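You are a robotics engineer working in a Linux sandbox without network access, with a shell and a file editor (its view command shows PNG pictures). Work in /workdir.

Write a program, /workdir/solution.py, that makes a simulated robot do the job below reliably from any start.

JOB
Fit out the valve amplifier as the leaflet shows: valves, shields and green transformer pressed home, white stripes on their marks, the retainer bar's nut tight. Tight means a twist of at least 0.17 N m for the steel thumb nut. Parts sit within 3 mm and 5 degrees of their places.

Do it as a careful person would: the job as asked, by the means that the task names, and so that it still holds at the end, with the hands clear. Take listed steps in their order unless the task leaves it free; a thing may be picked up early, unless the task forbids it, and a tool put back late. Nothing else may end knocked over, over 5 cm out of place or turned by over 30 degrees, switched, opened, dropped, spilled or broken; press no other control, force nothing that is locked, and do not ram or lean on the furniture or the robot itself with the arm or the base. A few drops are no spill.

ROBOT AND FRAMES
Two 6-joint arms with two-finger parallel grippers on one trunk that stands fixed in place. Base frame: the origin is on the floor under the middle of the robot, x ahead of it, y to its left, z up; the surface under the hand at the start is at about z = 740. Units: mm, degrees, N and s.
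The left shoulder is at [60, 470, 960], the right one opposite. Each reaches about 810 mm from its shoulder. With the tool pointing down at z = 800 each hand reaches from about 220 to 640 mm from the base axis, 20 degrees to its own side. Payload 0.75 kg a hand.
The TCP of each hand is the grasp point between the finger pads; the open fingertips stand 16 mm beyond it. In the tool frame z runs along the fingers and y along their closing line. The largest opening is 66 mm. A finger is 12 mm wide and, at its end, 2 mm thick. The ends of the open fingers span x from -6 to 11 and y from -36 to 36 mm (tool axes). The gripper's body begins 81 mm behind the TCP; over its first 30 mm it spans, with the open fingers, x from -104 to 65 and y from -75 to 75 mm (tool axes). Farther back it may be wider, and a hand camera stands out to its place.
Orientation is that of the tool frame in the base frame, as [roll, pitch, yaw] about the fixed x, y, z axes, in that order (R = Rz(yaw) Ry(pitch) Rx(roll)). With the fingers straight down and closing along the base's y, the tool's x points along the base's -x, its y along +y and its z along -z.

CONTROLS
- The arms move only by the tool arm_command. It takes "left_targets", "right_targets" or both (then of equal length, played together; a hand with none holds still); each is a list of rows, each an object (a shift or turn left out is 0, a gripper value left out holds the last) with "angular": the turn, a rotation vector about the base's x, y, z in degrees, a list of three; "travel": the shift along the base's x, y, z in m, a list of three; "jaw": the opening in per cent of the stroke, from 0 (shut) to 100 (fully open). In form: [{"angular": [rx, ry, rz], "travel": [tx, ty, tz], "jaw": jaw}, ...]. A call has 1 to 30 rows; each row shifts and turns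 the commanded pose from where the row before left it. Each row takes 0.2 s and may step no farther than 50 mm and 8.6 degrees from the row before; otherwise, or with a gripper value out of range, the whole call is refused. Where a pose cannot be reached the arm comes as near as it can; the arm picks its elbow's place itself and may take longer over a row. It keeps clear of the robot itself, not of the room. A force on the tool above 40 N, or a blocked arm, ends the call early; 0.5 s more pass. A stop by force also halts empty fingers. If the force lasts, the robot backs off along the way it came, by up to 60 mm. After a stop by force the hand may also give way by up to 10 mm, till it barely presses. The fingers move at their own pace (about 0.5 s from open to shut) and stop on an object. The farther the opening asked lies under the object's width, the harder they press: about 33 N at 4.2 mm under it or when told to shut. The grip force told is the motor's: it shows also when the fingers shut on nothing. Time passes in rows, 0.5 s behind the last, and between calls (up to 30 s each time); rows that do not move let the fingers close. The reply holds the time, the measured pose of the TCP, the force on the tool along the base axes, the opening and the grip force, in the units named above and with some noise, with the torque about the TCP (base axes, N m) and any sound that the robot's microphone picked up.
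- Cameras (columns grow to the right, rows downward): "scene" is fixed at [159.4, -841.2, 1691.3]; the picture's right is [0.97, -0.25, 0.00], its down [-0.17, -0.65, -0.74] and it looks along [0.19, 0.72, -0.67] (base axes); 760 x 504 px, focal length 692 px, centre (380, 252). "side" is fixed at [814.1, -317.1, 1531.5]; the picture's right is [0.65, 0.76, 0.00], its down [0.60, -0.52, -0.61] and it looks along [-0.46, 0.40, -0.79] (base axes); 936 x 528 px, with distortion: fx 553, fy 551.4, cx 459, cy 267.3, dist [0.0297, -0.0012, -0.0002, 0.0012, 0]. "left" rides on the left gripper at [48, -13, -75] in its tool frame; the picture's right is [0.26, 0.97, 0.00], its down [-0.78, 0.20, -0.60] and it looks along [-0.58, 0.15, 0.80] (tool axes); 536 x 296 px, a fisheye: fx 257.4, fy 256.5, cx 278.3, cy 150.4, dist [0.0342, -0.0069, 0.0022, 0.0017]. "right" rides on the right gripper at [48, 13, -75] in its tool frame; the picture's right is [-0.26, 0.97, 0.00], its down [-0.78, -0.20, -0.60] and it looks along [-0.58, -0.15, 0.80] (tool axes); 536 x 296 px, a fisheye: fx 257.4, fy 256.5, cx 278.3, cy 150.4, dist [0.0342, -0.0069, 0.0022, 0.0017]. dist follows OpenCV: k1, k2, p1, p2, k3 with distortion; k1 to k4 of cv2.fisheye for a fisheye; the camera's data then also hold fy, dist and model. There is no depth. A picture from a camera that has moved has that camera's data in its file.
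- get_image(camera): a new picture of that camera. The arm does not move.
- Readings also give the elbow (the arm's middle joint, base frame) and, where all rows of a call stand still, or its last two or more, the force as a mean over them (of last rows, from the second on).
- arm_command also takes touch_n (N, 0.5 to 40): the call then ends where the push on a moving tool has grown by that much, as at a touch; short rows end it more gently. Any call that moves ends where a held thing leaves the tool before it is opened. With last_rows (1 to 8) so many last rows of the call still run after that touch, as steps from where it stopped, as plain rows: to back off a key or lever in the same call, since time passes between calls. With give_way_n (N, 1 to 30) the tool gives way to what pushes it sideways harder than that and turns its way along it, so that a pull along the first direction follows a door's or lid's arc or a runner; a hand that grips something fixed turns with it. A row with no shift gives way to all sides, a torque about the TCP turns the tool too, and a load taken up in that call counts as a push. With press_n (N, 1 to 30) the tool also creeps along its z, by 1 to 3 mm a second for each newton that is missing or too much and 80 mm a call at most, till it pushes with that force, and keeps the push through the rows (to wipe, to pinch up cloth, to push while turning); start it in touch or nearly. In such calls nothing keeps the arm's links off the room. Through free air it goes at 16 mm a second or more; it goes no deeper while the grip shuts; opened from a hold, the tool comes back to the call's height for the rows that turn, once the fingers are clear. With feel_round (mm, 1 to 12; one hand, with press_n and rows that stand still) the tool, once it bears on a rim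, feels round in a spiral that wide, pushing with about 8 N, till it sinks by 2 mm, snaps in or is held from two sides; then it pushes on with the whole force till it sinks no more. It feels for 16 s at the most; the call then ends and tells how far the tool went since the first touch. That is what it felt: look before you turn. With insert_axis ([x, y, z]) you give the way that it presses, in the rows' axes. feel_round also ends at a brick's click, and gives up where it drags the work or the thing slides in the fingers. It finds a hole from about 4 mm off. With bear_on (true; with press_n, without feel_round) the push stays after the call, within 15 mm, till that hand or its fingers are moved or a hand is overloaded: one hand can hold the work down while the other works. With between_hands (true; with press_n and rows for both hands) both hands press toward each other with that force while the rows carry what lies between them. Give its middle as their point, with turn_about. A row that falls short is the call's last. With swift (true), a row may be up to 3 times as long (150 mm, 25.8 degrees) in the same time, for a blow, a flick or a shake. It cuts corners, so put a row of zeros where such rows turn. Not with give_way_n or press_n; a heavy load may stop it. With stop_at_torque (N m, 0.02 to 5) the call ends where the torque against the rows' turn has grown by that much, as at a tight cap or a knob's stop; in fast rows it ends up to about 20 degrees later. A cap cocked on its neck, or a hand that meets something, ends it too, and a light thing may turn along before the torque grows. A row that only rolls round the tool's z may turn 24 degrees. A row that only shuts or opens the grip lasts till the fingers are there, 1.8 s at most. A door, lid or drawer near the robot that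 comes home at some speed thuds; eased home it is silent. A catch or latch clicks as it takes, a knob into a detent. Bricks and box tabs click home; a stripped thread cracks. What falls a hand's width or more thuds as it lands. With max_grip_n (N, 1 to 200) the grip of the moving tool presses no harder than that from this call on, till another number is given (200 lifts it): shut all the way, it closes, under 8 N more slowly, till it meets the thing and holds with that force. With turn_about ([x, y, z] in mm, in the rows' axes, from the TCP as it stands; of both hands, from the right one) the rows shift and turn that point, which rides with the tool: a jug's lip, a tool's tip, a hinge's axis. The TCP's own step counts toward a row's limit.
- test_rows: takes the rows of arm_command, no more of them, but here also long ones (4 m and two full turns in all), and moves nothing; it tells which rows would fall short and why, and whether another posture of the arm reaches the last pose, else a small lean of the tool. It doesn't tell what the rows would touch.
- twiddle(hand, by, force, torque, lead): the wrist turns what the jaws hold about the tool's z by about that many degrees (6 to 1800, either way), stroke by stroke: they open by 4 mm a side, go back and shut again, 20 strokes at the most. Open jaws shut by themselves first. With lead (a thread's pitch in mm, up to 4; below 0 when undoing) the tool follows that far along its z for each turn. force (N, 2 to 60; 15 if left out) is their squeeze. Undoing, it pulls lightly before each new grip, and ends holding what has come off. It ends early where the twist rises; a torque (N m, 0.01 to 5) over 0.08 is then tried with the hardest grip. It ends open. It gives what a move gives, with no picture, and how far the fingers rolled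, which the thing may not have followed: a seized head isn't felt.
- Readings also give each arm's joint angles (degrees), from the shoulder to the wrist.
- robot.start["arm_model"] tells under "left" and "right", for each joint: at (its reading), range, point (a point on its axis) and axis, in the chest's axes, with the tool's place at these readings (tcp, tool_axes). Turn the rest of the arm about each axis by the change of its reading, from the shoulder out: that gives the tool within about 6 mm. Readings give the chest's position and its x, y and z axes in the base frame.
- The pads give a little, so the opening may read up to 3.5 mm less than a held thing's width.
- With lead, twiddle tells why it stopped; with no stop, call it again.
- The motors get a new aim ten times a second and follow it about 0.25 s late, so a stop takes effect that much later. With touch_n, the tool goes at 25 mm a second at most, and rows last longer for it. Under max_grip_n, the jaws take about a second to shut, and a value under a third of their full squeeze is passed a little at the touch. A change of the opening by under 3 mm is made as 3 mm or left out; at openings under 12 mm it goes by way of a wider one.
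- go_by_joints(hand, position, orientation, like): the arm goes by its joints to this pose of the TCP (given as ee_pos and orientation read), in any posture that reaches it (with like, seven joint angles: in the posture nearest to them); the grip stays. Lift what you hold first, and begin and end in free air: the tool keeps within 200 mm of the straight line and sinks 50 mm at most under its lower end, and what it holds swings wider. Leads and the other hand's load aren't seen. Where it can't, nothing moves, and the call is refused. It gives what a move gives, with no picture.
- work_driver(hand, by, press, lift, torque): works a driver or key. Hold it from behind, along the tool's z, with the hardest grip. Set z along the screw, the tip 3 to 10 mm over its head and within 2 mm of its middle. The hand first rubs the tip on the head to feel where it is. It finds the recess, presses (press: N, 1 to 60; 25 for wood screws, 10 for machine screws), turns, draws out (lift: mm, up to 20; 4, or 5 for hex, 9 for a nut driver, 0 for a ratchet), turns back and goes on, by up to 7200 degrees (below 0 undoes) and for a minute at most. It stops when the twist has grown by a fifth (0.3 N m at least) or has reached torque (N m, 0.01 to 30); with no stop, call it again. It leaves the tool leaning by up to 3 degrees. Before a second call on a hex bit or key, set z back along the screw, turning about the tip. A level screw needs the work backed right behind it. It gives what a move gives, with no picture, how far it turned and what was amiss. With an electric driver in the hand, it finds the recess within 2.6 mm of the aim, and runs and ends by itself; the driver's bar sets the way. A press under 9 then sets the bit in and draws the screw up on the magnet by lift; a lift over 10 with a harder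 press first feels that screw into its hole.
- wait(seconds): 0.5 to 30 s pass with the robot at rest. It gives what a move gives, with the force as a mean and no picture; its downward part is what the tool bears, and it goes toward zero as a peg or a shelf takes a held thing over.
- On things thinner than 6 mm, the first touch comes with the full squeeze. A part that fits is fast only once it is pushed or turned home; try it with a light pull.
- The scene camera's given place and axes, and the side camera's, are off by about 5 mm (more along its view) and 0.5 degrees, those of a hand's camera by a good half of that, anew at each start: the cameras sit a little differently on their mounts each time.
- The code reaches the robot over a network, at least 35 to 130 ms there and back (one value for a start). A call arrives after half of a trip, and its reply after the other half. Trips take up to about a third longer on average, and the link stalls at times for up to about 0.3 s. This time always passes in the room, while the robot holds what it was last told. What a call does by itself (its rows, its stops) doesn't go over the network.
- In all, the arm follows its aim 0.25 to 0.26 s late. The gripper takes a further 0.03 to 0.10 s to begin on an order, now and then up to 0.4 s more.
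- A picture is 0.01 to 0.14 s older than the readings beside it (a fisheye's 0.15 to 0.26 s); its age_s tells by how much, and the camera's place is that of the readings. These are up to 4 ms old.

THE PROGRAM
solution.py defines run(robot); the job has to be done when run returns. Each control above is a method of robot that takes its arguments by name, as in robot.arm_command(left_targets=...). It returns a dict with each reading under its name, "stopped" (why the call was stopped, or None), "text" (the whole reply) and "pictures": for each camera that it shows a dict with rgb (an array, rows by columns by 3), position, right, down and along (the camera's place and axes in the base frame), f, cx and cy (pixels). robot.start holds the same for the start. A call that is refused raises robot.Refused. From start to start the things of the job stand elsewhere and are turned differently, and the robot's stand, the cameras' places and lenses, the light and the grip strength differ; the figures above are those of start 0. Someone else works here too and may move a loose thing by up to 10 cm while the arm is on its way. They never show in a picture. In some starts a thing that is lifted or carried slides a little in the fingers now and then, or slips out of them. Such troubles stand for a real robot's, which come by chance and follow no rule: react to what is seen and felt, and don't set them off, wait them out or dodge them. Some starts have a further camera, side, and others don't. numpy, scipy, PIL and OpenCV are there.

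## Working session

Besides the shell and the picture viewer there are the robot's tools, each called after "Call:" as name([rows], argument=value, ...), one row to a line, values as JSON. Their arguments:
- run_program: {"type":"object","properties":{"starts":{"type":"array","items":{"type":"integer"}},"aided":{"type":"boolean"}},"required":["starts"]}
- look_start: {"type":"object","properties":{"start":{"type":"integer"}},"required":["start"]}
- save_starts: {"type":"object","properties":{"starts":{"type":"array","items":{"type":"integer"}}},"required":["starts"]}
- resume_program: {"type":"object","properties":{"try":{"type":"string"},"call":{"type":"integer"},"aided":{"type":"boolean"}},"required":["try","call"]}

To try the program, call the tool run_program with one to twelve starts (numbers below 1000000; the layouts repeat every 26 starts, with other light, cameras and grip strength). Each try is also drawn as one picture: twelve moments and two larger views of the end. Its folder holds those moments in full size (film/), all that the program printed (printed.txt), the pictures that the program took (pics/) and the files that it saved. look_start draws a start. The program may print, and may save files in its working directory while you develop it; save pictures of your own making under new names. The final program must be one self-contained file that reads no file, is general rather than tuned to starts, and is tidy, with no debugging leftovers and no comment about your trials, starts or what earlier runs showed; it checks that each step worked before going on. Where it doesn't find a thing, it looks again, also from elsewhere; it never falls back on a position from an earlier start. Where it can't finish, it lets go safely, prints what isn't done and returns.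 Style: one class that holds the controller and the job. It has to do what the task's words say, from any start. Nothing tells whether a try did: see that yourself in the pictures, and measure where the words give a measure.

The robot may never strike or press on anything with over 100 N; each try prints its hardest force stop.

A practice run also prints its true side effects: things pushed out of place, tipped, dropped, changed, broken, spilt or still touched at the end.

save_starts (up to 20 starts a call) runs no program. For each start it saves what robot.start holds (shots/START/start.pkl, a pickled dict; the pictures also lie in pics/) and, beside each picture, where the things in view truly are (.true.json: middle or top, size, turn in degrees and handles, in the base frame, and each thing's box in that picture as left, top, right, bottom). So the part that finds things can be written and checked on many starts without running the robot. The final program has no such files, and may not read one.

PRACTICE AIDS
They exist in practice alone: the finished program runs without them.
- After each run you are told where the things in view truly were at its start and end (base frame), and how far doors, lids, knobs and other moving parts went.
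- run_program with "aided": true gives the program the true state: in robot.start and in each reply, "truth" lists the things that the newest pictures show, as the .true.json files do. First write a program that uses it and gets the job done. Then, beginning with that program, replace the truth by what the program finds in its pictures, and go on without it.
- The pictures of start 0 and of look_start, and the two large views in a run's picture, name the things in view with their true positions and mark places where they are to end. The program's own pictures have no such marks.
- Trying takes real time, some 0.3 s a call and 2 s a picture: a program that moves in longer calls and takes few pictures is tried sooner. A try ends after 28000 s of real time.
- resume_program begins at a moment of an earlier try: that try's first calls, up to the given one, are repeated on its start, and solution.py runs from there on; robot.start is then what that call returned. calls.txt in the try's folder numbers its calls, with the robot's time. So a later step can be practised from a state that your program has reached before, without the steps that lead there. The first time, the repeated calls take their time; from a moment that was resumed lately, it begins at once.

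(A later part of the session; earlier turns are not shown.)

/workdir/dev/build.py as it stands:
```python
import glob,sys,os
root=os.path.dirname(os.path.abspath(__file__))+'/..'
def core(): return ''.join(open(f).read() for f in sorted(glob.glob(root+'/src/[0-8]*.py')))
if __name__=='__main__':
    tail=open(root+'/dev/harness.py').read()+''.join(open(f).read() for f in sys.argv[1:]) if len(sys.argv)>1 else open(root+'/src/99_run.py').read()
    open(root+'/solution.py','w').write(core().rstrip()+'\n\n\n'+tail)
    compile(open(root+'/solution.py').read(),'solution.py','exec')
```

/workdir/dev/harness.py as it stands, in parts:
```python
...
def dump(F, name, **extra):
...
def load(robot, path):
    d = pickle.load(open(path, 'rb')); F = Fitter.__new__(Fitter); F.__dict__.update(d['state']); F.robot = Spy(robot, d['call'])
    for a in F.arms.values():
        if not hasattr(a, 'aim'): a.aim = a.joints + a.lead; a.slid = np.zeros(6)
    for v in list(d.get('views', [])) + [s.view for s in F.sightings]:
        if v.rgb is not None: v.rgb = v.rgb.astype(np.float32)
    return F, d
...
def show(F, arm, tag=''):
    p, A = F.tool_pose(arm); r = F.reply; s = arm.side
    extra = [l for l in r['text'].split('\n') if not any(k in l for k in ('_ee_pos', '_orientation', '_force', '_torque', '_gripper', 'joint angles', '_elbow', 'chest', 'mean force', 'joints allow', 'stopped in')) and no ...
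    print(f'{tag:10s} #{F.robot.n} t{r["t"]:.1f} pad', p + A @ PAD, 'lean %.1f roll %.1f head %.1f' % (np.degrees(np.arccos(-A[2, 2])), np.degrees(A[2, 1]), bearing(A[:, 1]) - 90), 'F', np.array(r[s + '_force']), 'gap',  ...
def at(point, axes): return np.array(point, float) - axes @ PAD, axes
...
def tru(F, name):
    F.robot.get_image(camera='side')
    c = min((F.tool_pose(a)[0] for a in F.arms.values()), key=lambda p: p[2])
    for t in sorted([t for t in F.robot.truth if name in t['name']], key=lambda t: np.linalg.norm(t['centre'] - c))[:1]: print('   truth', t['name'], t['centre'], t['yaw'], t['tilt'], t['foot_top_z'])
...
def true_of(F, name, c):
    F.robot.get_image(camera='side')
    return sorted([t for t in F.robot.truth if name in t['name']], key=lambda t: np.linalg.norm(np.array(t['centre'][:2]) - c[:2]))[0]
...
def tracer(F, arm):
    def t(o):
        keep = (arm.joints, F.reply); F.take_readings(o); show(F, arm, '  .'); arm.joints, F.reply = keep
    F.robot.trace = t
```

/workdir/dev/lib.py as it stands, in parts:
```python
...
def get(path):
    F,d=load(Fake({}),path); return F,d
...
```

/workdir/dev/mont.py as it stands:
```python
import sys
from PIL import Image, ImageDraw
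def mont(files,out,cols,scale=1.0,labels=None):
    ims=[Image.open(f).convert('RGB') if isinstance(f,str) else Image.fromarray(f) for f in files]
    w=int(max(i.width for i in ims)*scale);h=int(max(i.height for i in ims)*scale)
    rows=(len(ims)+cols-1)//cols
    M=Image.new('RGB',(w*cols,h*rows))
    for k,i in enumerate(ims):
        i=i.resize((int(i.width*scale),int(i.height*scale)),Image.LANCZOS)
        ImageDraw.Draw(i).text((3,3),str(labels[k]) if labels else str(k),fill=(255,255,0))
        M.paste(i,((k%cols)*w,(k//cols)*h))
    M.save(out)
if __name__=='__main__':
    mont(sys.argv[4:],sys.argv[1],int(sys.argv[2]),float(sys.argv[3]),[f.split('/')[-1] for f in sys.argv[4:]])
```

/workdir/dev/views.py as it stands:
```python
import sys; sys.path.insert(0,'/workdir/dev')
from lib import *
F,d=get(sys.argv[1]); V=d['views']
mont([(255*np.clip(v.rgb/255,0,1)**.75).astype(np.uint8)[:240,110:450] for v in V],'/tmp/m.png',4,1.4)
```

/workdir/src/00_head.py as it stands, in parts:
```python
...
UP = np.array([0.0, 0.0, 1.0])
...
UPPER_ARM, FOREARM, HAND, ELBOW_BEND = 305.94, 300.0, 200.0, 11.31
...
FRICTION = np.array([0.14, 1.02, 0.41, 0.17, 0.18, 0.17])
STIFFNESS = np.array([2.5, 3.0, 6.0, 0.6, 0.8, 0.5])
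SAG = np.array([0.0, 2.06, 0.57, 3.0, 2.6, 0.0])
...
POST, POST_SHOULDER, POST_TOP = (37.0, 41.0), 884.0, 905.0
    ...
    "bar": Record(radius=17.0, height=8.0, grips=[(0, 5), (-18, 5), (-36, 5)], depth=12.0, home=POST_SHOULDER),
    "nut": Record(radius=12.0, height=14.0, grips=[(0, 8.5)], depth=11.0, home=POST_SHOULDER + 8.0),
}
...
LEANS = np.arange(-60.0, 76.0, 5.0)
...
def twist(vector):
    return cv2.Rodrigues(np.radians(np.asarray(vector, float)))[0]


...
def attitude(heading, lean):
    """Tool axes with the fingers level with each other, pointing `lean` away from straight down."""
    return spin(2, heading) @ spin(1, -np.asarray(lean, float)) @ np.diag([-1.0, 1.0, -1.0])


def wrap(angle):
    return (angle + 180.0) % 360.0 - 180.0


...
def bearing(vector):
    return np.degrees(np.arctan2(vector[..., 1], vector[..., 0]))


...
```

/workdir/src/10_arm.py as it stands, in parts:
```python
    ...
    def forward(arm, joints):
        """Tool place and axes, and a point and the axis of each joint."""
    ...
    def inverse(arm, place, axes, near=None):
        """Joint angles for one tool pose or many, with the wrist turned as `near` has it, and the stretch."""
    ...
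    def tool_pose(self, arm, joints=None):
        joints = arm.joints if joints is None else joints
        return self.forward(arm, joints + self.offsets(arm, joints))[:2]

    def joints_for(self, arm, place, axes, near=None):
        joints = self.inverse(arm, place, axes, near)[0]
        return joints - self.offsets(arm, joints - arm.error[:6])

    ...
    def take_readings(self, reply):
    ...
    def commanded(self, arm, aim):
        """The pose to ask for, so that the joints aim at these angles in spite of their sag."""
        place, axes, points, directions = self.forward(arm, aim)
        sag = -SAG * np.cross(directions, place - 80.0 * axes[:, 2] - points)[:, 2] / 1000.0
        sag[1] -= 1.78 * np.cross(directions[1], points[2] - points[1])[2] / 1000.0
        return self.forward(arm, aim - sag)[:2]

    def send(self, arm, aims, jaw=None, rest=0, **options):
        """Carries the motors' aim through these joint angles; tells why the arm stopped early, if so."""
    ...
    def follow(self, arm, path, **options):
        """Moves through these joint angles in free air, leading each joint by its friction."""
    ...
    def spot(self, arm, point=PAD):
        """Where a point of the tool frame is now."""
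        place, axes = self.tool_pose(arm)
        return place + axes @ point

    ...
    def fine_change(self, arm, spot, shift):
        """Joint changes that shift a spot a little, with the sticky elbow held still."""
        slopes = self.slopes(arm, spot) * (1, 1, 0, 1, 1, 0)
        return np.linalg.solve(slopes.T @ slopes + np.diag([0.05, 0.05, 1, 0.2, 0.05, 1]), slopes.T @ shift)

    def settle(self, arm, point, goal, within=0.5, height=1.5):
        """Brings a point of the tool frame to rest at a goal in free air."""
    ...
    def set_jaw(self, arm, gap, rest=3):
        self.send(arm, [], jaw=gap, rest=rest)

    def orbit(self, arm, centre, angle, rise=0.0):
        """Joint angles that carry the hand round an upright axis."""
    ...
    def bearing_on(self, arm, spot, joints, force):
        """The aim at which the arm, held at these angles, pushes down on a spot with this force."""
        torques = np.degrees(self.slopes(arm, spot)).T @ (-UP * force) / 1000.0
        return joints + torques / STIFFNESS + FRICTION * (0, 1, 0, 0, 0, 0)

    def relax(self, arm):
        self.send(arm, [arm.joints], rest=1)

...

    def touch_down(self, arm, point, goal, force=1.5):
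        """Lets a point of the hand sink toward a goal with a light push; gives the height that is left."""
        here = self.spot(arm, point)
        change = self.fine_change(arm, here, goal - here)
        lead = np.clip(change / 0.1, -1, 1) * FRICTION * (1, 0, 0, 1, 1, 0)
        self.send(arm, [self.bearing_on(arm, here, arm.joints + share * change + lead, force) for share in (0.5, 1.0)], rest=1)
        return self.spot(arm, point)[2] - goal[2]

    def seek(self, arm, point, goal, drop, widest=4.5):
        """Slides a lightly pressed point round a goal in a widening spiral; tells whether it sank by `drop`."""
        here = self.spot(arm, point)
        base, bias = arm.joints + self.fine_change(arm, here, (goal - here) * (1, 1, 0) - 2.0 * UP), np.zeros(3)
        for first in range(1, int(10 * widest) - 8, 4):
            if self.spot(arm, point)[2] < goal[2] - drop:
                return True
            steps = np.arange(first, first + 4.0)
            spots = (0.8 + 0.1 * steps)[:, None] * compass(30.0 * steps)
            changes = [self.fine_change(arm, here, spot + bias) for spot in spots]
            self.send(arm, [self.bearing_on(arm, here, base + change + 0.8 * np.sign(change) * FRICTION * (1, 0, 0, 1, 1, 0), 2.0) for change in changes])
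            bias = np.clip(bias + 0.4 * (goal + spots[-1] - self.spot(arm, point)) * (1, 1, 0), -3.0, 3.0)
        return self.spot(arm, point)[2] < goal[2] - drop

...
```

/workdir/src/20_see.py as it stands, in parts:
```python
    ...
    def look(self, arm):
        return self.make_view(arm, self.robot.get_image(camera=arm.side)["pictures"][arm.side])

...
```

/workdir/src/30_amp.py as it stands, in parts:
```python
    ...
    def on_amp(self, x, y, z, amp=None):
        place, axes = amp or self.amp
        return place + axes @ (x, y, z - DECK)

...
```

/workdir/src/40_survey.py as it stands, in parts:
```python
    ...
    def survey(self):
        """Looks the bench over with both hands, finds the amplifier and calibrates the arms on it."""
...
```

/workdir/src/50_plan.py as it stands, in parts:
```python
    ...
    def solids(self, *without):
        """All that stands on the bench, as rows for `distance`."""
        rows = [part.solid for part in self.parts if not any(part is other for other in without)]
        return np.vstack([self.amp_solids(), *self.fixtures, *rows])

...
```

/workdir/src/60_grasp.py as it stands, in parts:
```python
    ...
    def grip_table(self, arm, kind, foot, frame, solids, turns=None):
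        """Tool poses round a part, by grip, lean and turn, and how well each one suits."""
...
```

Call:
resume_program(try="027_start0", call=427, aided=true)

```text
start 0: the program ran to its end; ended at 515 s after 39 calls; force stops 0; side effects: va nut is still touched; picture: runs/028_start0/film.png
truly, at the start (base frame, mm): valve amplifier middle [461.0, 57.0, 822.0], turned -93.0 degrees; retainer bar middle [317.0, -125.0, 756.0], turned -80.0 degrees; large valve middle [610.0, -66.0, 787.0], turned -35.0 degrees; large valve middle [622.0, -154.0, 787.0], turned 85.0 degrees; small valve middle [604.0, -13.0, 768.0], turned -164.0 degrees; small valve middle [271.0, -24.0, 768.0], turned -52.0 degrees; small valve middle [561.0, -206.0, 768.0], turned 65.0 degrees; green transformer middle [393.0, -161.0, 781.0], turned -65.0 degrees; valve shield middle [309.0, 85.0, 773.0], turned 87.0 degrees; valve shield middle [326.0, 140.0, 773.0], turned -177.0 degrees; valve shield middle [342.0, 202.0, 773.0], turned 31.0 degrees; steel thumb nut middle [263.0, 230.0, 747.0], turned -92.0 degrees; orange block middle [410.0, 263.0, 765.0], turned -94.0 degrees; short cream block middle [330.0, 263.0, 752.0], turned -90.0 degrees; wooden rest middle [317.0, -125.0, 746.0], turned 10.0 degrees; teal block middle [410.0, 337.0, 777.0], turned -98.0 degrees
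truly, at the end (base frame, mm): valve amplifier middle [461.0, 57.0, 822.0], turned -93.0 degrees; retainer bar middle [500.0, 18.0, 888.0], turned -92.0 degrees; large valve middle [501.0, 55.0, 841.0], turned -159.0 degrees; large valve middle [497.0, -19.0, 840.0], turned -100.0 degrees; small valve middle [604.0, -13.0, 768.0], turned -164.0 degrees; small valve middle [418.0, 33.0, 825.0], turned -57.0 degrees; small valve middle [561.0, -206.0, 768.0], turned 65.0 degrees; green transformer middle [415.0, -21.0, 823.0], turned -80.0 degrees; valve shield middle [418.0, 33.0, 824.0], turned 137.0 degrees; valve shield middle [328.0, 138.0, 773.0], turned -178.0 degrees; valve shield middle [342.0, 202.0, 773.0], turned 31.0 degrees; steel thumb nut middle [500.0, 16.0, 911.0], turned 178.0 degrees; valve rack middle [469.0, -132.0, 751.0], turned -90.0 degrees; amplifier leaflet middle [767.0, 37.0, 873.0], turned -86.0 degrees; tall brown block middle [570.0, 263.0, 790.0], turned -86.0 degrees; orange block middle [490.0, 263.0, 765.0], turned -88.0 degrees
nut left merit 3.1 (0, 8.5) 35.0 5.5 -90.00000000000001
at         #438 t489.4 pad [297.56 166.49 753.58] lean 35.6 roll 0.2 head 6.2 F [-1.1 -1.6 -7.2] gap 40.0 0.1  
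shut       #440 t490.8 pad [297.76 165.98 753.96] lean 35.6 roll 0.1 head 6.3 F [-1.  -1.4 -0.2] gap 23.5 33.0  
   truth steel thumb nut [304.0, 166.0, 799.0] -91.0 1 [792.0, 806.0]
[ 9.49  0.   18.53]
0.0 [] -115.68995181941001
10.0 [] -108.82338949224365
20.0 [] -1.061454751442716
30.0 [] 0.36986083984375
40.0 [] -0.1090395450592041
50.0 [] -0.2651055276393891
60.0 [] -0.5860203731640692
near       #452 t503.7 pad [494.4   16.99 922.5 ] lean 35.1 roll 0.2 head -90.3 F [ 8.1 -6.5 -3.9] gap 23.5 33.3  
   truth steel thumb nut [498.0, 16.0, 915.0] 173.0 0 [908.0, 922.0]
dump nut call 454 t 503.7
  .        #455 t505.0 pad [495.64  18.33 920.01] lean 34.8 roll 0.6 head -90.2 F [-8.3  7.   1.2] gap 23.5 33.4  
4.014498724350915
   truth steel thumb nut [500.0, 17.0, 913.0] 173.0 1 [906.0, 920.0]
  .        #457 t506.5 pad [495.75  19.77 918.44] lean 34.2 roll 0.5 head -90.3 F [-10.5   8.5  -1.1] gap 23.5 32.4  
  .        #458 t507.8 pad [494.67  16.87 918.42] lean 34.5 roll 0.8 head -90.4 F [1.4 1.3 4.5] gap 23.5 32.6  
  .        #459 t509.2 pad [495.2   15.28 918.83] lean 34.7 roll 0.9 head -90.3 F [-19.4  15.2  -2. ] gap 23.5 33.2  
  .        #460 t510.6 pad [494.74  19.56 917.77] lean 34.1 roll 0.4 head -90.6 F [ 6.6 -7.1  4.1] gap 23.5 32.5  
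  .        #461 t511.9 pad [494.58  18.07 918.15] lean 34.3 roll 0.4 head -90.4 F [1.7 3.3 2.8] gap 23.0 32.9  
  .        #462 t513.3 pad [496.25  17.29 918.5 ] lean 34.4 roll 0.8 head -90.2 F [-5.1  8.2  4.8] gap 23.0 32.8  
False
   truth steel thumb nut [500.0, 16.0, 911.0] 178.0 1 [904.0, 919.0]
  .        #464 t514.5 pad [496.4   17.32 918.57] lean 34.2 roll 0.8 head -90.1 F [-22.9  18.2   2.4] gap 23.0 33.6  
6.059219288142799
   truth steel thumb nut [500.0, 16.0, 911.0] 178.0 1 [904.0, 919.0]
dump on call 466 t 514.5
```

```bash
cd /workdir; cut -c1-250 runs/028_start0/printed.txt | head -20; python3 dev/views.py runs/028_start0/on.pkl
```

```text
nut left merit 3.1 (0, 8.5) 35.0 5.5 -90.00000000000001
at         #438 t489.4 pad [297.56 166.49 753.58] lean 35.6 roll 0.2 head 6.2 F [-1.1 -1.6 -7.2] gap 40.0 0.1  
shut       #440 t490.8 pad [297.76 165.98 753.96] lean 35.6 roll 0.1 head 6.3 F [-1.  -1.4 -0.2] gap 23.5 33.0  
   truth steel thumb nut [304.0, 166.0, 799.0] -91.0 1 [792.0, 806.0]
[ 9.49  0.   18.53]
0.0 [] -115.68995181941001
10.0 [] -108.82338949224365
20.0 [] -1.061454751442716
30.0 [] 0.36986083984375
40.0 [] -0.1090395450592041
50.0 [] -0.2651055276393891
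60.0 [] -0.5860203731640692
near       #452 t503.7 pad [494.4   16.99 922.5 ] lean 35.1 roll 0.2 head -90.3 F [ 8.1 -6.5 -3.9] gap 23.5 33.3  
   truth steel thumb nut [498.0, 16.0, 915.0] 173.0 0 [908.0, 922.0]
dump nut call 454 t 503.7
  .        #455 t505.0 pad [495.64  18.33 920.01] lean 34.8 roll 0.6 head -90.2 F [-8.3  7.   1.2] gap 23.5 33.4  
4.014498724350915
   truth steel thumb nut [500.0, 17.0, 913.0] 173.0 1 [906.0, 920.0]
  .        #457 t506.5 pad [495.75  19.77 918.44] lean 34.2 roll 0.5 head -90.3 F [-10.5   8.5  -1.1] gap 23.5 32.4  
  .        #458 t507.8 pad [494.67  16.87 918.42] lean 34.5 roll 0.8 head -90.4 F [1.4 1.3 4.5] gap 23.5 32.6  
```

View /tmp/m.png

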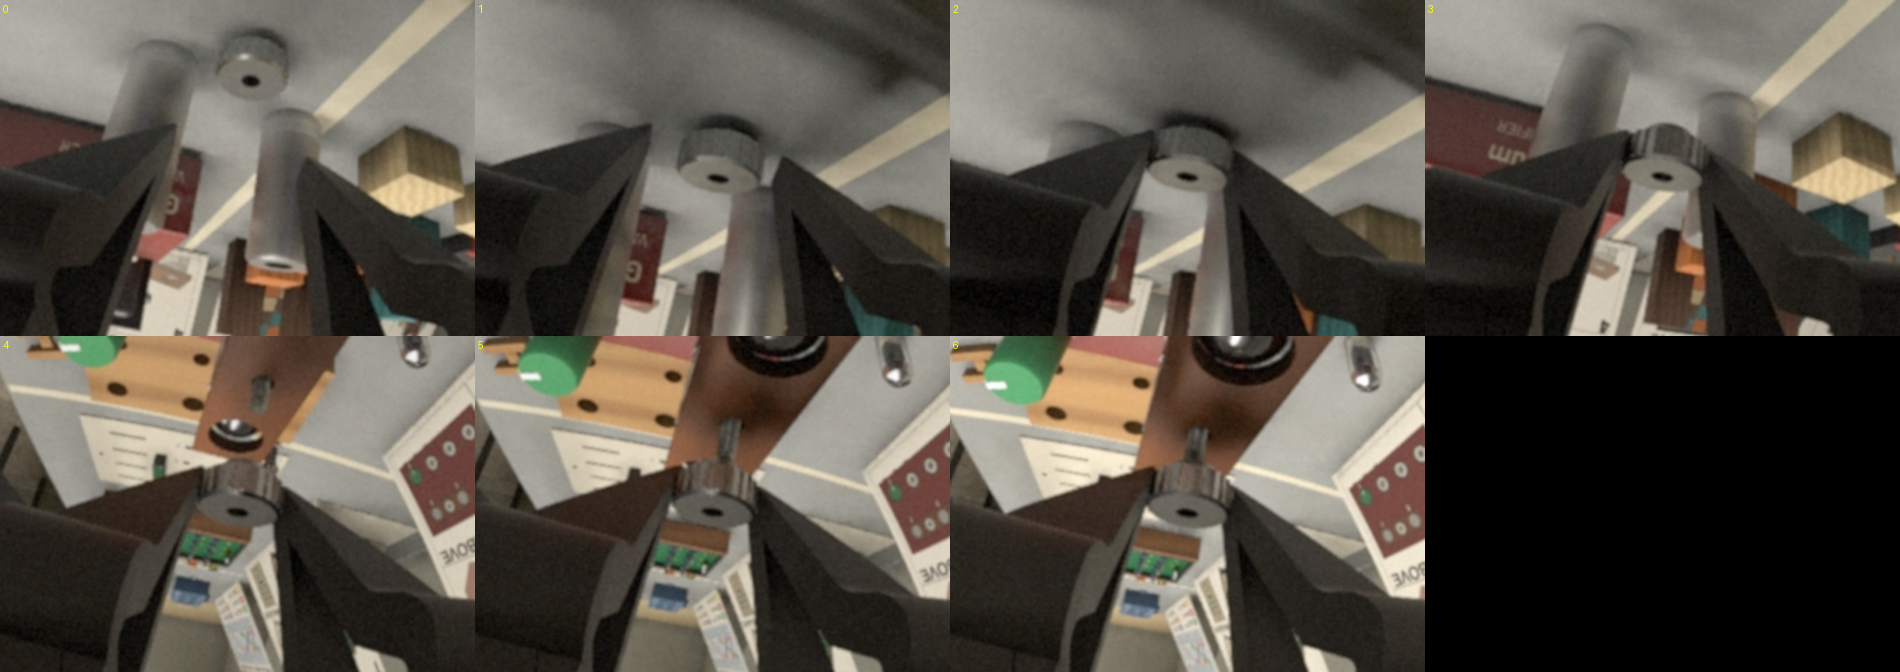

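```bash
cd /workdir; cat > dev/tq.py <<'EOF'
import sys; sys.path.insert(0,'/workdir/dev')
from lib import *
R=[]
for s in (0,1,4,6):
    F,d=get(f'/workdir/runs/007_start{s}/survey.pkl'); st=pickle.load(open(f'/workdir/shots/{s}/start.pkl','rb'))
    F.take_readings(st); cmd={k:F.commanded(a,a.joints) for k,a in F.arms.items()}
    for n,name,kw,o in d['log']:
        if name!='arm_command': continue
        F.take_readings(o)
        for k,a in F.arms.items():
            for r in kw.get(k+'_targets',[]):
                cmd[k]=(cmd[k][0]+1000*np.array(r['travel']),twist(r.get('angular',[0,0,0]))@cmd[k][1])
            if k+'_targets' not in kw: continue
            q=F.inverse(a,*cmd[k],a.joints)[0]; aim=q.copy()
            for _ in range(4): aim=aim+q-F.inverse(a,*F.commanded(a,aim),a.joints)[0]
            P,_,pts,dirs=F.forward(a,a.joints); f=np.array(o[k+'_force']); T=np.array(o[k+'_torque'])
            tq=-np.sum(dirs*(T+np.cross(P-pts,f)/1000),1)
            R.append([s,k=='left',*(aim-a.joints),*tq])
R=np.array(R)
for j in range(6):
    x,y=R[:,2+j],R[:,8+j]; out=[]
    for s in (0,1,4,6):
        for l in (0,1):
            m=(R[:,0]==s)&(R[:,1]==l); c=np.polyfit(x[m],y[m],1); out.append('%.2f/%.2f/%.2f'%(c[0],c[1],np.std(y[m]-np.polyval(c,x[m]))))
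    print(j,'lead sd %.2f tq sd %.2f |tq| %.2f'%(x.std(),y.std(),np.median(np.abs(y))),*out)
print(R[:14,[3,9,4,10,6,12]])
EOF
python3 dev/tq.py; python3 - <<'EOF'
import sys; sys.path.insert(0,'/workdir/dev')
from lib import *
F,d=get('/workdir/runs/028_start0/on.pkl'); print(F.reply['text'])
EOF
```

```text
0 lead sd 0.24 tq sd 0.68 |tq| 0.46 0.76/0.13/0.49 2.54/-0.19/0.55 1.63/0.19/0.69 1.95/-0.12/0.56 1.39/-0.07/0.49 1.38/-0.17/0.60 1.48/0.15/0.59 1.47/0.05/0.41
1 lead sd 1.15 tq sd 1.67 |tq| 1.46 -0.60/-0.34/0.85 -0.83/-1.33/1.35 0.03/-0.57/1.78 -0.44/-1.18/1.14 -0.10/-0.74/1.98 -0.77/-0.54/1.41 -0.25/-0.14/1.62 -0.25/-0.69/1.83
2 lead sd 0.60 tq sd 4.61 |tq| 4.43 1.92/-0.57/3.69 6.63/-0.66/2.63 5.52/0.53/3.22 6.09/-0.34/2.40 5.42/-0.38/3.06 6.19/1.30/3.62 4.56/1.51/4.29 5.40/-1.51/2.88
3 lead sd 0.23 tq sd 0.23 |tq| 0.17 0.09/0.07/0.20 0.80/-0.02/0.24 0.58/-0.02/0.14 0.44/0.13/0.20 0.33/0.05/0.28 1.02/0.04/0.19 0.30/-0.03/0.10 -0.03/0.05/0.18
4 lead sd 0.39 tq sd 3.29 |tq| 2.87 1.07/0.04/2.83 -1.11/-0.70/3.28 2.97/-0.73/3.08 -7.21/-0.07/2.91 0.52/-0.25/2.93 2.07/-0.37/3.54 6.95/-1.68/2.82 -3.16/-0.72/3.02
5 lead sd 0.31 tq sd 0.03 |tq| 0.02 0.01/-0.00/0.03 0.04/-0.01/0.03 0.03/0.00/0.03 0.03/0.01/0.03 0.04/-0.00/0.04 0.07/-0.00/0.03 0.03/-0.01/0.03 0.00/0.00/0.04
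[[-0.76  0.29  0.06  3.51 -0.19  1.89]
 [-1.2   0.24  0.26  3.99  0.06  2.1 ]
 [ 0.64 -1.72 -0.41 -5.23  0.26 -2.69]
 [ 0.74 -2.68 -0.32 -6.18 -0.2  -4.32]
 [ 1.23 -2.72 -1.05 -6.41  0.2  -4.71]
 [-1.43 -3.59 -0.29 -2.6   0.12 -0.32]
 [-1.62  1.22  0.81  5.99  0.03  5.22]
 [ 0.5   0.15  0.49 -2.   -0.61 -2.19]
 [-1.38  0.36  0.87  4.97 -0.77  2.94]
 [ 0.93 -1.85 -0.79 -5.34  0.67 -2.74]
 [ 1.12 -3.2  -0.74 -6.72  0.32 -4.43]
 [-0.9   0.3  -0.09  3.91  0.67  2.67]
 [ 0.44  1.51  0.22  1.53  0.17 -0.2 ]
 [ 0.28 -1.33  0.36 -4.4  -0.23 -2.39]]
t: 514.5
left_ee_pos: [496.4, 16.2, 919.6]
left_orientation: [174.1, 31.8, 82.9]
left_force: [-22.9, 18.2, 2.4]
left_torque: [-0.17, -0.14, 0.18]
left_gripper_width: 23.0
left_gripper_force: 33.6
left_joint angles: [39.0, 45.2, 0.0, 52.6, 26.3, 61.7, -64.9]
left_elbow: [258.0, 309.9, 1129.0]
right_ee_pos: [371.1, -426.9, 1091.0]
right_orientation: [177.7, 12.8, 179.2]
right_force: [0.3, -0.3, 0.1]
right_torque: [0.02, -0.01, 0.02]
right_gripper_width: 45.5
right_gripper_force: 0.1
right_joint angles: [7.6, -16.8, 0.0, 102.8, 0.4, 81.1, 8.1]
right_elbow: [30.0, -474.0, 1263.9]
left joints allow a turn about the tool's z of: [110.0, -240.0]
chest position: [-0.1, 0.1, 960.0]
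chest axes: [[1.0, 0.0, 0.0002], [0.0, 1.0, -0.0001], [-0.0002, 0.0001, 1.0]]
```

```bash
cd /workdir; cat > dev/tq.py <<'EOF'
import sys; sys.path.insert(0,'/workdir/dev')
from lib import *
R=[];X=[]
for s in (0,1,4,6):
    F,d=get(f'/workdir/runs/007_start{s}/survey.pkl'); st=pickle.load(open(f'/workdir/shots/{s}/start.pkl','rb'))
    F.take_readings(st)
    for n,name,kw,o in d['log']:
        if name!='arm_command': continue
        prev={k:a.joints for k,a in F.arms.items()}
        F.take_readings(o)
        for k,a in F.arms.items():
            if k+'_targets' not in kw: continue
            P,A,pts,dirs=F.forward(a,a.joints); f=np.array(o[k+'_force']); T=np.array(o[k+'_torque'])
            mv=a.joints-prev[k]; sg=np.sign(mv)*(np.abs(mv)>2)
            R.append([*sg]); X.append([-np.sum(dirs*np.cross(P-A[:,2]*b-pts,f)/1000,1) for b in (0,100,200)]+[-dirs@T])
R=np.array(R);X=np.array(X)
for j in range(6):
    m=R[:,j]!=0
    for b in range(4):
        y=X[m,b,j]; c=np.polyfit(R[m,j],y,1); print(j,b,c.round(2),'res %.2f'%np.std(y-np.polyval(c,R[m,j])),end=' | ')
    print()
m=np.all(R[:,1:3]!=0,1)
for b in range(3):
  for j in (1,2):
    M=np.c_[R[m][:,[1,2,4]],np.ones(m.sum())]; c=np.linalg.lstsq(M,X[m,b,j],rcond=None)[0]; print(b,j,c,np.std(X[m,b,j]-M@c))
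EOF
python3 dev/tq.py
```

```text
0 0 [ 0.4  -0.07] res 0.58 | 0 1 [ 0.37 -0.03] res 0.37 | 0 2 [0.34 0.01] res 0.24 | 0 3 [-0.01  0.02] res 0.06 | 
1 0 [-0.55 -0.51] res 1.61 | 1 1 [ 0.88 -0.45] res 0.96 | 1 2 [ 2.32 -0.38] res 0.64 | 1 3 [-0.03 -0.06] res 0.33 | 
2 0 [ 4.59 -0.53] res 1.24 | 2 1 [ 3.12 -0.27] res 0.71 | 2 2 [1.66 0.  ] res 0.48 | 2 3 [-0.1 -0.1] res 0.30 | 
3 0 [0.02 0.07] res 0.22 | 3 1 [0.01 0.04] res 0.11 | 3 2 [-0.  0.] res 0.00 | 3 3 [0.08 0.01] res 0.04 | 
4 0 [ 0.22 -0.17] res 3.27 | 4 1 [ 0.11 -0.08] res 1.63 | 4 2 [-0.  0.] res 0.00 | 4 3 [ 0.32 -0.01] res 0.10 | 
5 0 [ 0. -0.] res 0.00 | 5 1 [-0. -0.] res 0.00 | 5 2 [0. 0.] res 0.00 | 5 3 [ 0.01 -0.  ] res 0.03 | 
0 1 [ 0.93  2.06 -0.27 -0.78] 0.6090430376553598
0 2 [-1.16  3.71 -0.31 -0.56] 0.8046113212716471
1 1 [ 1.54  1.03 -0.3  -0.55] 0.3944136134722383
1 2 [-0.56  2.67 -0.34 -0.32] 0.5244611617223971
2 1 [ 2.15 -0.01 -0.33 -0.31] 0.3925721168275207
2 2 [ 0.05  1.64 -0.37 -0.09] 0.34152852535968176
```

```bash
cd /workdir; python3 - <<'EOF'
s=open('src/10_arm.py').read()
a=s.index('    def touch_down('); b=s.index('    def seek(')
s=s[:a]+'''    def feel_shoulder(self, arm):
        """Takes from the shoulder's torque how far it trails its aim."""
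        place, axes, points, directions = self.forward(arm, arm.joints)
        force = np.array(self.reply.get(arm.side + "_mean force") or self.reply[arm.side + "_force"], float)
        torque = self.reply[arm.side + "_torque"] + np.cross(place - HAND * axes[:, 2] - points[1], force) / 1000.0
        arm.aim = arm.aim.copy()
        arm.aim[1] = arm.joints[1] + (SHOULDER_ZERO - torque @ directions[1]) / STIFFNESS[1]

    def touch_down(self, arm, point, goal):
        """Lets a point of the hand sink toward a goal with a light push at most; gives the height that is left."""
        for _ in range(8):
            here = self.spot(arm, point)
            if here[2] < goal[2] + 0.5:
                break
            self.feel_shoulder(arm)
            change = self.fine_change(arm, here, np.append(np.clip(goal - here, -1.5, 1.5)[:2], -4.0))
            lead = np.where(np.abs(change) > 0.02, np.sign(change) * FRICTION, np.clip(arm.aim - arm.joints, -FRICTION, FRICTION))
            lead[2] = arm.aim[2] - arm.joints[2]
            self.send(arm, [arm.joints + change + lead], rest=2)
            if here[2] - self.spot(arm, point)[2] < 0.6:
                break
        return self.spot(arm, point)[2] - goal[2]

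'''+s[b:]
open('src/10_arm.py','w').write(s)
s=open('src/00_head.py').read()
s=s.replace("STIFFNESS = np.array([2.5, 3.0, 6.0, 0.6, 0.8, 0.5])","STIFFNESS = np.array([2.5, 2.6, 6.0, 0.6, 0.8, 0.5])\nSHOULDER_ZERO = 0.3")
open('src/00_head.py','w').write(s)
s=open('dev/harness.py').read()
s=s.replace("'F', np.array(r[s + '_force']),","'F', np.array(r[s + '_force']), 'tq %.1f %.1f Tz %.2f Tt %.2f' % (*tq_of(F, arm)[1:3], r[s + '_torque'][2], r[s + '_torque'] @ A[:, 2]),")
s+='''
def tq_of(F, arm):
    P, A, pts, dirs = F.forward(arm, arm.joints); r = F.reply
    return -np.sum(dirs * (np.array(r[arm.side + '_torque']) + np.cross(P - 200 * A[:, 2] - pts, r[arm.side + '_force']) / 1000), 1)
'''
open('dev/harness.py','w').write(s)
EOF
cat > dev/e12.py <<'EOF'
def run(robot):
    F, d = load(robot, '/workdir/runs/028_start0/nut.pkl'); views = []; arm = F.arms['left']; p = arm.holds; A = d['A']
    s = F.on_amp(*POST, POST_TOP) + (1.2, 1.6, 0); F.settle(arm, p.infoot, s + 3 * UP, 0.3); tru(F, 'nut'); views.append(F.look(arm))
    tracer(F, arm)
    print(F.touch_down(arm, p.infoot, s - 6 * UP)); tru(F, 'nut'); views.append(F.look(arm))
    def turn(a, f):
        c = F.spot(arm, p.infoot); last = arm.joints; aims = []
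        for j in orbit(F, arm, c, a, 6.):
            aims.append(F.bearing_on(arm, c, j + np.sign(j - last) * FRICTION * (1, 0, 1, 1, 1, 1), f)); last = j
        F.send(arm, aims, rest=2); tru(F, 'nut'); views.append(F.look(arm))
    turn(60, 1); turn(-60, 2)
    print(F.touch_down(arm, p.infoot, s - 6 * UP)); tru(F, 'nut')
    c = F.spot(arm, p.infoot); b = arm.joints
    for sh in ((4, 0, 0), (-4, 0, 0), (0, 4, 0), (0, -4, 0)):
        F.send(arm, [F.bearing_on(arm, c, b + F.fine_change(arm, c, np.array(sh, float)), 2)], rest=2); tru(F, 'nut')
    dump(F, 'on', views=views, side=arm.side, A=A)
EOF
python3 dev/build.py dev/e12.py
```

```text
(no output)
```

Call:
resume_program(try="028_start0", call=454, aided=true)

```text
start 0: the program ran to its end; ended at 524 s after 27 calls; force stops 0; side effects: va nut is still touched; picture: runs/029_start0/film.png
truly, at the start (base frame, mm): valve amplifier middle [461.0, 57.0, 822.0], turned -93.0 degrees; retainer bar middle [317.0, -125.0, 756.0], turned -80.0 degrees; large valve middle [610.0, -66.0, 787.0], turned -35.0 degrees; large valve middle [622.0, -154.0, 787.0], turned 85.0 degrees; small valve middle [604.0, -13.0, 768.0], turned -164.0 degrees; small valve middle [271.0, -24.0, 768.0], turned -52.0 degrees; small valve middle [561.0, -206.0, 768.0], turned 65.0 degrees; green transformer middle [393.0, -161.0, 781.0], turned -65.0 degrees; valve shield middle [309.0, 85.0, 773.0], turned 87.0 degrees; valve shield middle [326.0, 140.0, 773.0], turned -177.0 degrees; valve shield middle [342.0, 202.0, 773.0], turned 31.0 degrees; steel thumb nut middle [263.0, 230.0, 747.0], turned -92.0 degrees; orange block middle [410.0, 263.0, 765.0], turned -94.0 degrees; short cream block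 middle [330.0, 263.0, 752.0], turned -90.0 degrees; wooden rest middle [317.0, -125.0, 746.0], turned 10.0 degrees; teal block middle [410.0, 337.0, 777.0], turned -98.0 degrees
truly, at the end (base frame, mm): valve amplifier middle [461.0, 57.0, 822.0], turned -93.0 degrees; retainer bar middle [500.0, 18.0, 888.0], turned -92.0 degrees; large valve middle [501.0, 55.0, 841.0], turned -159.0 degrees; large valve middle [497.0, -19.0, 840.0], turned -100.0 degrees; small valve middle [604.0, -13.0, 768.0], turned -164.0 degrees; small valve middle [418.0, 33.0, 825.0], turned -57.0 degrees; small valve middle [561.0, -206.0, 768.0], turned 65.0 degrees; green transformer middle [415.0, -21.0, 823.0], turned -80.0 degrees; valve shield middle [418.0, 33.0, 824.0], turned 137.0 degrees; valve shield middle [328.0, 138.0, 773.0], turned -178.0 degrees; valve shield middle [342.0, 202.0, 773.0], turned 31.0 degrees; steel thumb nut middle [499.0, 18.0, 904.0], turned 117.0 degrees; valve rack middle [469.0, -132.0, 751.0], turned -90.0 degrees; amplifier leaflet middle [767.0, 37.0, 873.0], turned -86.0 degrees; tall brown block middle [570.0, 263.0, 790.0], turned -86.0 degrees; wooden rest middle [317.0, -125.0, 746.0], turned 10.0 degrees
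   truth steel thumb nut [500.0, 18.0, 913.0] 173.0 0 [906.0, 921.0]
  .        #464 t511.9 pad [495.37  18.81 911.9 ] lean 34.4 roll -0.5 head -90.1 F [-10.7   9.8   1. ] tq 2.3 -0.3 Tz -0.04 Tt 0.03 gap 23.5 33.0  
-1.1061956918064197
   truth steel thumb nut [499.0, 18.0, 905.0] 174.0 0 [898.0, 912.0]
  .        #467 t515.1 pad [496.55  14.88 907.9 ] lean 35.0 roll -0.1 head -30.8 F [-3.2  7.4 -3.6] tq -0.4 -1.1 Tz -0.34 Tt 0.14 gap 24.5 32.5  
   truth steel thumb nut [499.0, 18.0, 905.0] 176.0 0 [898.0, 912.0]
  .        #470 t518.4 pad [495.63  13.46 907.46] lean 35.1 roll -0.4 head -90.9 F [-22.6  17.1   3.9] tq 5.8 0.2 Tz 0.19 Tt 0.08 gap 24.2 32.6  
   truth steel thumb nut [499.0, 18.0, 905.0] 117.0 0 [897.0, 912.0]
-5.520625183727589
   truth steel thumb nut [499.0, 18.0, 905.0] 117.0 0 [897.0, 912.0]
  .        #474 t519.8 pad [495.81  13.26 907.38] lean 35.1 roll -0.5 head -91.0 F [-18.3  16.3   9.5] tq 7.8 1.4 Tz -0.11 Tt -0.07 gap 24.2 33.2  
   truth steel thumb nut [499.0, 18.0, 905.0] 117.0 0 [897.0, 912.0]
  .        #476 t521.0 pad [495.44  13.37 907.49] lean 34.9 roll -0.6 head -91.2 F [-17.1  14.6   3.7] tq 5.2 0.6 Tz 0.18 Tt 0.06 gap 24.2 33.2  
   truth steel thumb nut [499.0, 18.0, 905.0] 117.0 0 [897.0, 912.0]
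  .        #478 t522.2 pad [495.45  13.45 907.54] lean 35.0 roll -0.6 head -91.5 F [ 6.5 -4.9 10.5] tq 4.6 3.1 Tz -0.12 Tt -0.03 gap 24.2 32.8  
   truth steel thumb nut [499.0, 18.0, 905.0] 116.0 0 [897.0, 912.0]
  .        #480 t523.5 pad [495.87  13.07 907.18] lean 35.0 roll -0.6 head -90.9 F [-13.2  16.5  11.8] tq 8.6 2.2 Tz -0.09 Tt -0.13 gap 24.2 33.0  
   truth steel thumb nut [499.0, 18.0, 904.0] 117.0 0 [897.0, 912.0]
dump on call 481 t 523.5
```

```bash
cd /workdir; cut -c1-250 runs/029_start0/printed.txt | head -8; python3 dev/views.py runs/029_start0/on.pkl
```

```text
   truth steel thumb nut [500.0, 18.0, 913.0] 173.0 0 [906.0, 921.0]
  .        #464 t511.9 pad [495.37  18.81 911.9 ] lean 34.4 roll -0.5 head -90.1 F [-10.7   9.8   1. ] tq 2.3 -0.3 Tz -0.04 Tt 0.03 gap 23.5 33.0  
-1.1061956918064197
   truth steel thumb nut [499.0, 18.0, 905.0] 174.0 0 [898.0, 912.0]
  .        #467 t515.1 pad [496.55  14.88 907.9 ] lean 35.0 roll -0.1 head -30.8 F [-3.2  7.4 -3.6] tq -0.4 -1.1 Tz -0.34 Tt 0.14 gap 24.5 32.5  
   truth steel thumb nut [499.0, 18.0, 905.0] 176.0 0 [898.0, 912.0]
  .        #470 t518.4 pad [495.63  13.46 907.46] lean 35.1 roll -0.4 head -90.9 F [-22.6  17.1   3.9] tq 5.8 0.2 Tz 0.19 Tt 0.08 gap 24.2 32.6  
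   truth steel thumb nut [499.0, 18.0, 905.0] 117.0 0 [897.0, 912.0]
```

```bash
cd /workdir; sed -i 's/grips=\[(0, 8.5)\], depth=11.0/grips=[(0, 10.0)], depth=12.0/' src/00_head.py; cat > dev/e13.py <<'EOF'
def run(robot):
    F, d = load(robot, '/workdir/runs/029_start0/on.pkl'); views = []; arm = F.arms['left']; p = arm.holds; A = d['A']
    F.relax(arm); F.set_jaw(arm, 38); arm.holds = None
    c = F.on_amp(*POST, POST_TOP) + (1.0, 1.6, 0); pad = np.array([3, 0, 12.]); z = 897.5 + 10
    T = F.grip_table(arm, 'nut', np.array([*c[:2], 892.]), np.eye(3), F.solids(p))
    for l in range(14, 26, 1): print(LEANS[l], T.turns[T.merit[0, l] > 0], T.merit[0, l].max().round(1))
    for k in range(26):
        h = bearing(F.tool_pose(arm)[1][:, 1]) - 90
        path = []; n = 16; j = arm.joints
        for u in np.arange(1, n + 1) / n:
            A = attitude(h + wrap(0 - h) * u, 35); j = F.joints_for(arm, np.array([*c[:2], z + 1 + 3 * np.sin(np.pi * u)]) - A @ pad, A, j); path.append(j)
        F.follow(arm, path, rest=1); n0 = F.robot.n; F.settle(arm, pad, np.array([*c[:2], z]), 0.8); e = F.spot(arm, pad) - (*c[:2], z); n0 = F.robot.n - n0
        F.set_jaw(arm, 0); g = arm.gap; out = []
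        for part in range(2):
            F.follow(arm, F.orbit(arm, c, -50), rest=1); r = F.reply; A = F.tool_pose(arm)[1]
            out += [r['left_torque'][2], r['left_torque'] @ A[:, 2], *(F.spot(arm, pad) - (*c[:2], z))]
        F.set_jaw(arm, 38)
        t = true_of(F, 'nut', c); z = t['foot_top_z'][0] + 10.3
        print(k, n0, e.round(1), g, np.round(out, 2), t['yaw'], t['centre'], t['foot_top_z'], 'amp', true_of(F, 'amplifier', c)['yaw'] if k % 4 == 0 else '')
        if k > 2 and abs(wrap(t['yaw'] - yaw)) < 60: break
        yaw = t['yaw']
    dump(F, 'tight', views=[F.look(arm)])
EOF
python3 dev/build.py dev/e13.py
```

```text
(no output)
```

Call:
resume_program(try="029_start0", call=481, aided=true)

```text
start 0: the program ran to its end; ended at 837 s after 186 calls; force stops 0; side effects: none; picture: runs/030_start0/film.png
truly, at the start (base frame, mm): valve amplifier middle [461.0, 57.0, 822.0], turned -93.0 degrees; retainer bar middle [317.0, -125.0, 756.0], turned -80.0 degrees; large valve middle [610.0, -66.0, 787.0], turned -35.0 degrees; large valve middle [622.0, -154.0, 787.0], turned 85.0 degrees; small valve middle [604.0, -13.0, 768.0], turned -164.0 degrees; small valve middle [271.0, -24.0, 768.0], turned -52.0 degrees; small valve middle [561.0, -206.0, 768.0], turned 65.0 degrees; green transformer middle [393.0, -161.0, 781.0], turned -65.0 degrees; valve shield middle [309.0, 85.0, 773.0], turned 87.0 degrees; valve shield middle [326.0, 140.0, 773.0], turned -177.0 degrees; valve shield middle [342.0, 202.0, 773.0], turned 31.0 degrees; steel thumb nut middle [263.0, 230.0, 747.0], turned -92.0 degrees; orange block middle [410.0, 263.0, 765.0], turned -94.0 degrees; short cream block middle [330.0, 263.0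, 752.0], turned -90.0 degrees; wooden rest middle [317.0, -125.0, 746.0], turned 10.0 degrees; teal block middle [410.0, 337.0, 777.0], turned -98.0 degrees
truly, at the end (base frame, mm): valve amplifier middle [462.0, 57.0, 822.0], turned -93.0 degrees; retainer bar middle [500.0, 20.0, 888.0], turned -92.0 degrees; large valve middle [502.0, 56.0, 841.0], turned -159.0 degrees; large valve middle [498.0, -18.0, 840.0], turned -99.0 degrees; small valve middle [604.0, -13.0, 768.0], turned -164.0 degrees; small valve middle [419.0, 33.0, 825.0], turned -57.0 degrees; small valve middle [561.0, -206.0, 768.0], turned 65.0 degrees; green transformer middle [416.0, -21.0, 823.0], turned -79.0 degrees; valve shield middle [419.0, 34.0, 824.0], turned 137.0 degrees; valve shield middle [328.0, 138.0, 773.0], turned -178.0 degrees; valve shield middle [342.0, 202.0, 773.0], turned 31.0 degrees; steel thumb nut middle [500.0, 19.0, 899.0], turned 122.0 degrees; valve rack middle [469.0, -132.0, 751.0], turned -90.0 degrees; amplifier leaflet middle [767.0, 37.0, 873.0], turned -86.0 degrees; tall brown block middle [570.0, 263.0, 790.0], turned -86.0 degrees; orange block middle [490.0, 263.0, 765.0], turned -88.0 degrees
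, 910.0] amp -93.0
5 1 [ 0.3 -0.   0.3] 24.0 [ 0.02  0.08  0.16 -1.08  0.26  0.26  0.09  0.09 -1.32  0.58] -111.0 [500.0, 18.0, 903.0] [896.0, 910.0] amp 
6 2 [ 0.6 -0.1  0.5] 24.5 [-0.02  0.11  0.73 -1.24  0.68  0.22  0.06  0.1  -1.74  0.88] 148.0 [500.0, 18.0, 903.0] [896.0, 910.0] amp 
7 0 [0.2 0.3 0.9] 23.8 [ 0.01  0.1  -0.31 -0.37  1.42  0.25  0.05  0.17 -0.38  1.61] 43.0 [500.0, 18.0, 902.0] [895.0, 909.0] amp 
8 3 [ 0.3  0.5 -1. ] 23.0 [ 0.07 -0.02 -0.22 -0.47 -0.67  0.3  -0.04  0.19 -0.53 -0.52] -55.0 [500.0, 18.0, 902.0] [895.0, 909.0] amp -93.0
9 4 [-0.   0.4 -0.8] 24.0 [ 0.02  0.1  -0.19 -0.27 -0.62  0.24  0.05  0.63 -0.05 -0.65] -155.0 [500.0, 18.0, 902.0] [895.0, 909.0] amp 
10 1 [ 0.3 -0.1  1.5] 24.5 [ 0.04  0.03  0.11 -0.59  1.87  0.28 -0.02  0.53 -1.19  1.8 ] 104.0 [500.0, 18.0, 901.0] [894.0, 908.0] amp 
11 1 [0.2 0.4 1. ] 24.0 [ 0.    0.12  0.17 -0.76  1.54  0.24  0.05  0.38 -0.97  1.3 ] 1.0 [500.0, 18.0, 901.0] [894.0, 908.0] amp 
12 1 [ 0.3 -0.1  1. ] 22.8 [ 0.01  0.06  0.63 -0.7   1.08  0.27 -0.1   0.26 -0.93  1.43] -98.0 [500.0, 18.0, 901.0] [894.0, 908.0] amp -93.0
13 3 [ 0.7 -0.1 -0.1] 23.8 [ 0.    0.19 -0.02 -0.36  0.28  0.24  0.08  0.62 -0.54  0.42] 168.0 [500.0, 18.0, 901.0] [894.0, 908.0] amp 
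14 5 [ 0.3 -0.5 -1.2] 24.0 [-0.02  0.15  0.37 -0.53 -1.    0.23  0.04  0.87  1.03 -0.93] 78.0 [500.0, 18.0, 900.0] [893.0, 907.0] amp 
15 1 [ 0.1 -0.3  0.9] 24.0 [ 0.04  0.09 -0.04 -0.39  1.18  0.2   0.12  0.75  0.46  1.16] -13.0 [500.0, 19.0, 900.0] [893.0, 907.0] amp 
16 2 [ 0.1 -0.2  0.6] 24.2 [-0.01  0.18  0.56 -0.78  0.46  0.21  0.07  0.68 -0.95  0.85] -112.0 [500.0, 19.0, 900.0] [893.0, 907.0] amp -93.0
17 0 [-0.6 -0.   0.2] 24.5 [ 0.02  0.16 -0.18 -0.04  0.56  0.25  0.05  0.48  0.19  0.39] 148.0 [500.0, 19.0, 900.0] [893.0, 907.0] amp 
18 1 [ 0.8 -0.1  0.9] 24.0 [ 0.03  0.04  0.64 -0.84  0.96  0.22  0.01  0.2  -1.    1.  ] 46.0 [500.0, 19.0, 899.0] [892.0, 906.0] amp 
19 2 [0.7 0.1 0.4] 22.8 [ 0.01  0.2   0.65 -1.13  0.35  0.23  0.03  0.45 -1.23  0.78] -54.0 [500.0, 19.0, 899.0] [892.0, 906.0] amp 
20 0 [-0.5 -0.   1.2] 23.8 [ 0.01  0.14 -0.27  0.19  1.82  0.25  0.09  0.87  1.42  1.83] -146.0 [500.0, 19.0, 899.0] [892.0, 906.0] amp -93.0
21 0 [ 0.1 -0.  -0. ] 24.0 [ 0.03  0.09  0.08 -0.32  0.25  0.65 -0.34  0.59 -0.12  0.45] 128.0 [500.0, 19.0, 899.0] [892.0, 906.0] amp 
22 2 [ 0.  -0.2 -0.6] 23.5 [-0.1   0.21  0.46 -0.5  -0.18  0.33  0.01  0.71 -0.15  1.14] 122.0 [500.0, 19.0, 899.0] [892.0, 906.0] amp 
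dump tight call 667 t 837.2
```

```bash
cd /workdir; cut -c1-200 runs/030_start0/printed.txt | head -24
```

```text
10.0 [] -108.8
15.0 [] -1.7
20.0 [292.5 300.  307.5 315.  322.5 330.  337.5] 1.4
25.0 [277.5 285.  292.5 300.  307.5 315.  322.5 330.  337.5 345.  352.5] 3.2
30.0 [  0.  270.  277.5 285.  292.5 300.  307.5 315.  322.5 330.  337.5 345.  352.5] 2.7
35.0 [  0.  262.5 270.  277.5 285.  292.5 300.  307.5 315.  322.5 330.  337.5 345.  352.5] 2.3
40.0 [  0.    7.5 262.5 270.  277.5 285.  292.5 300.  307.5 315.  322.5 330.  337.5 345.  352.5] 1.9
45.0 [  0.    7.5 262.5 270.  277.5 285.  292.5 300.  307.5 315.  322.5 330.  337.5 345.  352.5] 1.6
50.0 [  0.    7.5 255.  262.5 270.  277.5 285.  292.5 300.  322.5 330.  337.5 345.  352.5] 1.4
55.0 [  0.    7.5  15.  255.  262.5 270.  277.5 285.  292.5 330.  337.5 345.  352.5] 1.2
60.0 [  0.    7.5  15.  255.  262.5 270.  277.5 285.  292.5 337.5 345.  352.5] 1.0
65.0 [  0.    7.5  15.  255.  262.5 270.  277.5 285.  292.5 330.  337.5 345.  352.5] 0.8
0 2 [0.5 0.3 0.5] 24.5 [ 0.02  0.04  0.06 -1.22  0.54  0.32  0.03 -0.35 -1.12  0.8 ] 15.0 [499.0, 18.0, 904.0] [897.0, 911.0] amp -93.0
1 0 [-0.2 -0.1  0.8] 24.0 [ 0.    0.08 -0.34 -0.45  1.1   0.27  0.04  0.11 -0.68  1.24] -89.0 [499.0, 18.0, 904.0] [897.0, 911.0] amp 
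2 4 [0.6 0.3 1.1] 22.8 [ 0.06  0.03 -0.16 -1.15  1.4   0.28 -0.03 -0.18 -1.6   1.24] 171.0 [499.0, 18.0, 904.0] [897.0, 911.0] amp 
3 3 [ 0.3  0.3 -0.2] 24.0 [-0.01  0.09 -0.92  0.4   0.18  0.29  0.01  0.61  0.76  0.39] 79.0 [499.0, 18.0, 903.0] [896.0, 910.0] amp 
4 1 [ 0.  -0.3  1. ] 24.0 [ 0.    0.12 -0.04 -1.04  1.48  0.18  0.11  0.32 -0.48  1.46] -12.0 [499.0, 18.0, 903.0] [896.0, 910.0] amp -93.0
5 1 [ 0.3 -0.   0.3] 24.0 [ 0.02  0.08  0.16 -1.08  0.26  0.26  0.09  0.09 -1.32  0.58] -111.0 [500.0, 18.0, 903.0] [896.0, 910.0] amp 
6 2 [ 0.6 -0.1  0.5] 24.5 [-0.02  0.11  0.73 -1.24  0.68  0.22  0.06  0.1  -1.74  0.88] 148.0 [500.0, 18.0, 903.0] [896.0, 910.0] amp 
7 0 [0.2 0.3 0.9] 23.8 [ 0.01  0.1  -0.31 -0.37  1.42  0.25  0.05  0.17 -0.38  1.61] 43.0 [500.0, 18.0, 902.0] [895.0, 909.0] amp 
8 3 [ 0.3  0.5 -1. ] 23.0 [ 0.07 -0.02 -0.22 -0.47 -0.67  0.3  -0.04  0.19 -0.53 -0.52] -55.0 [500.0, 18.0, 902.0] [895.0, 909.0] amp -93.0
9 4 [-0.   0.4 -0.8] 24.0 [ 0.02  0.1  -0.19 -0.27 -0.62  0.24  0.05  0.63 -0.05 -0.65] -155.0 [500.0, 18.0, 902.0] [895.0, 909.0] amp 
10 1 [ 0.3 -0.1  1.5] 24.5 [ 0.04  0.03  0.11 -0.59  1.87  0.28 -0.02  0.53 -1.19  1.8 ] 104.0 [500.0, 18.0, 901.0] [894.0, 908.0] amp 
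11 1 [0.2 0.4 1. ] 24.0 [ 0.    0.12  0.17 -0.76  1.54  0.24  0.05  0.38 -0.97  1.3 ] 1.0 [500.0, 18.0, 901.0] [894.0, 908.0] amp 
```

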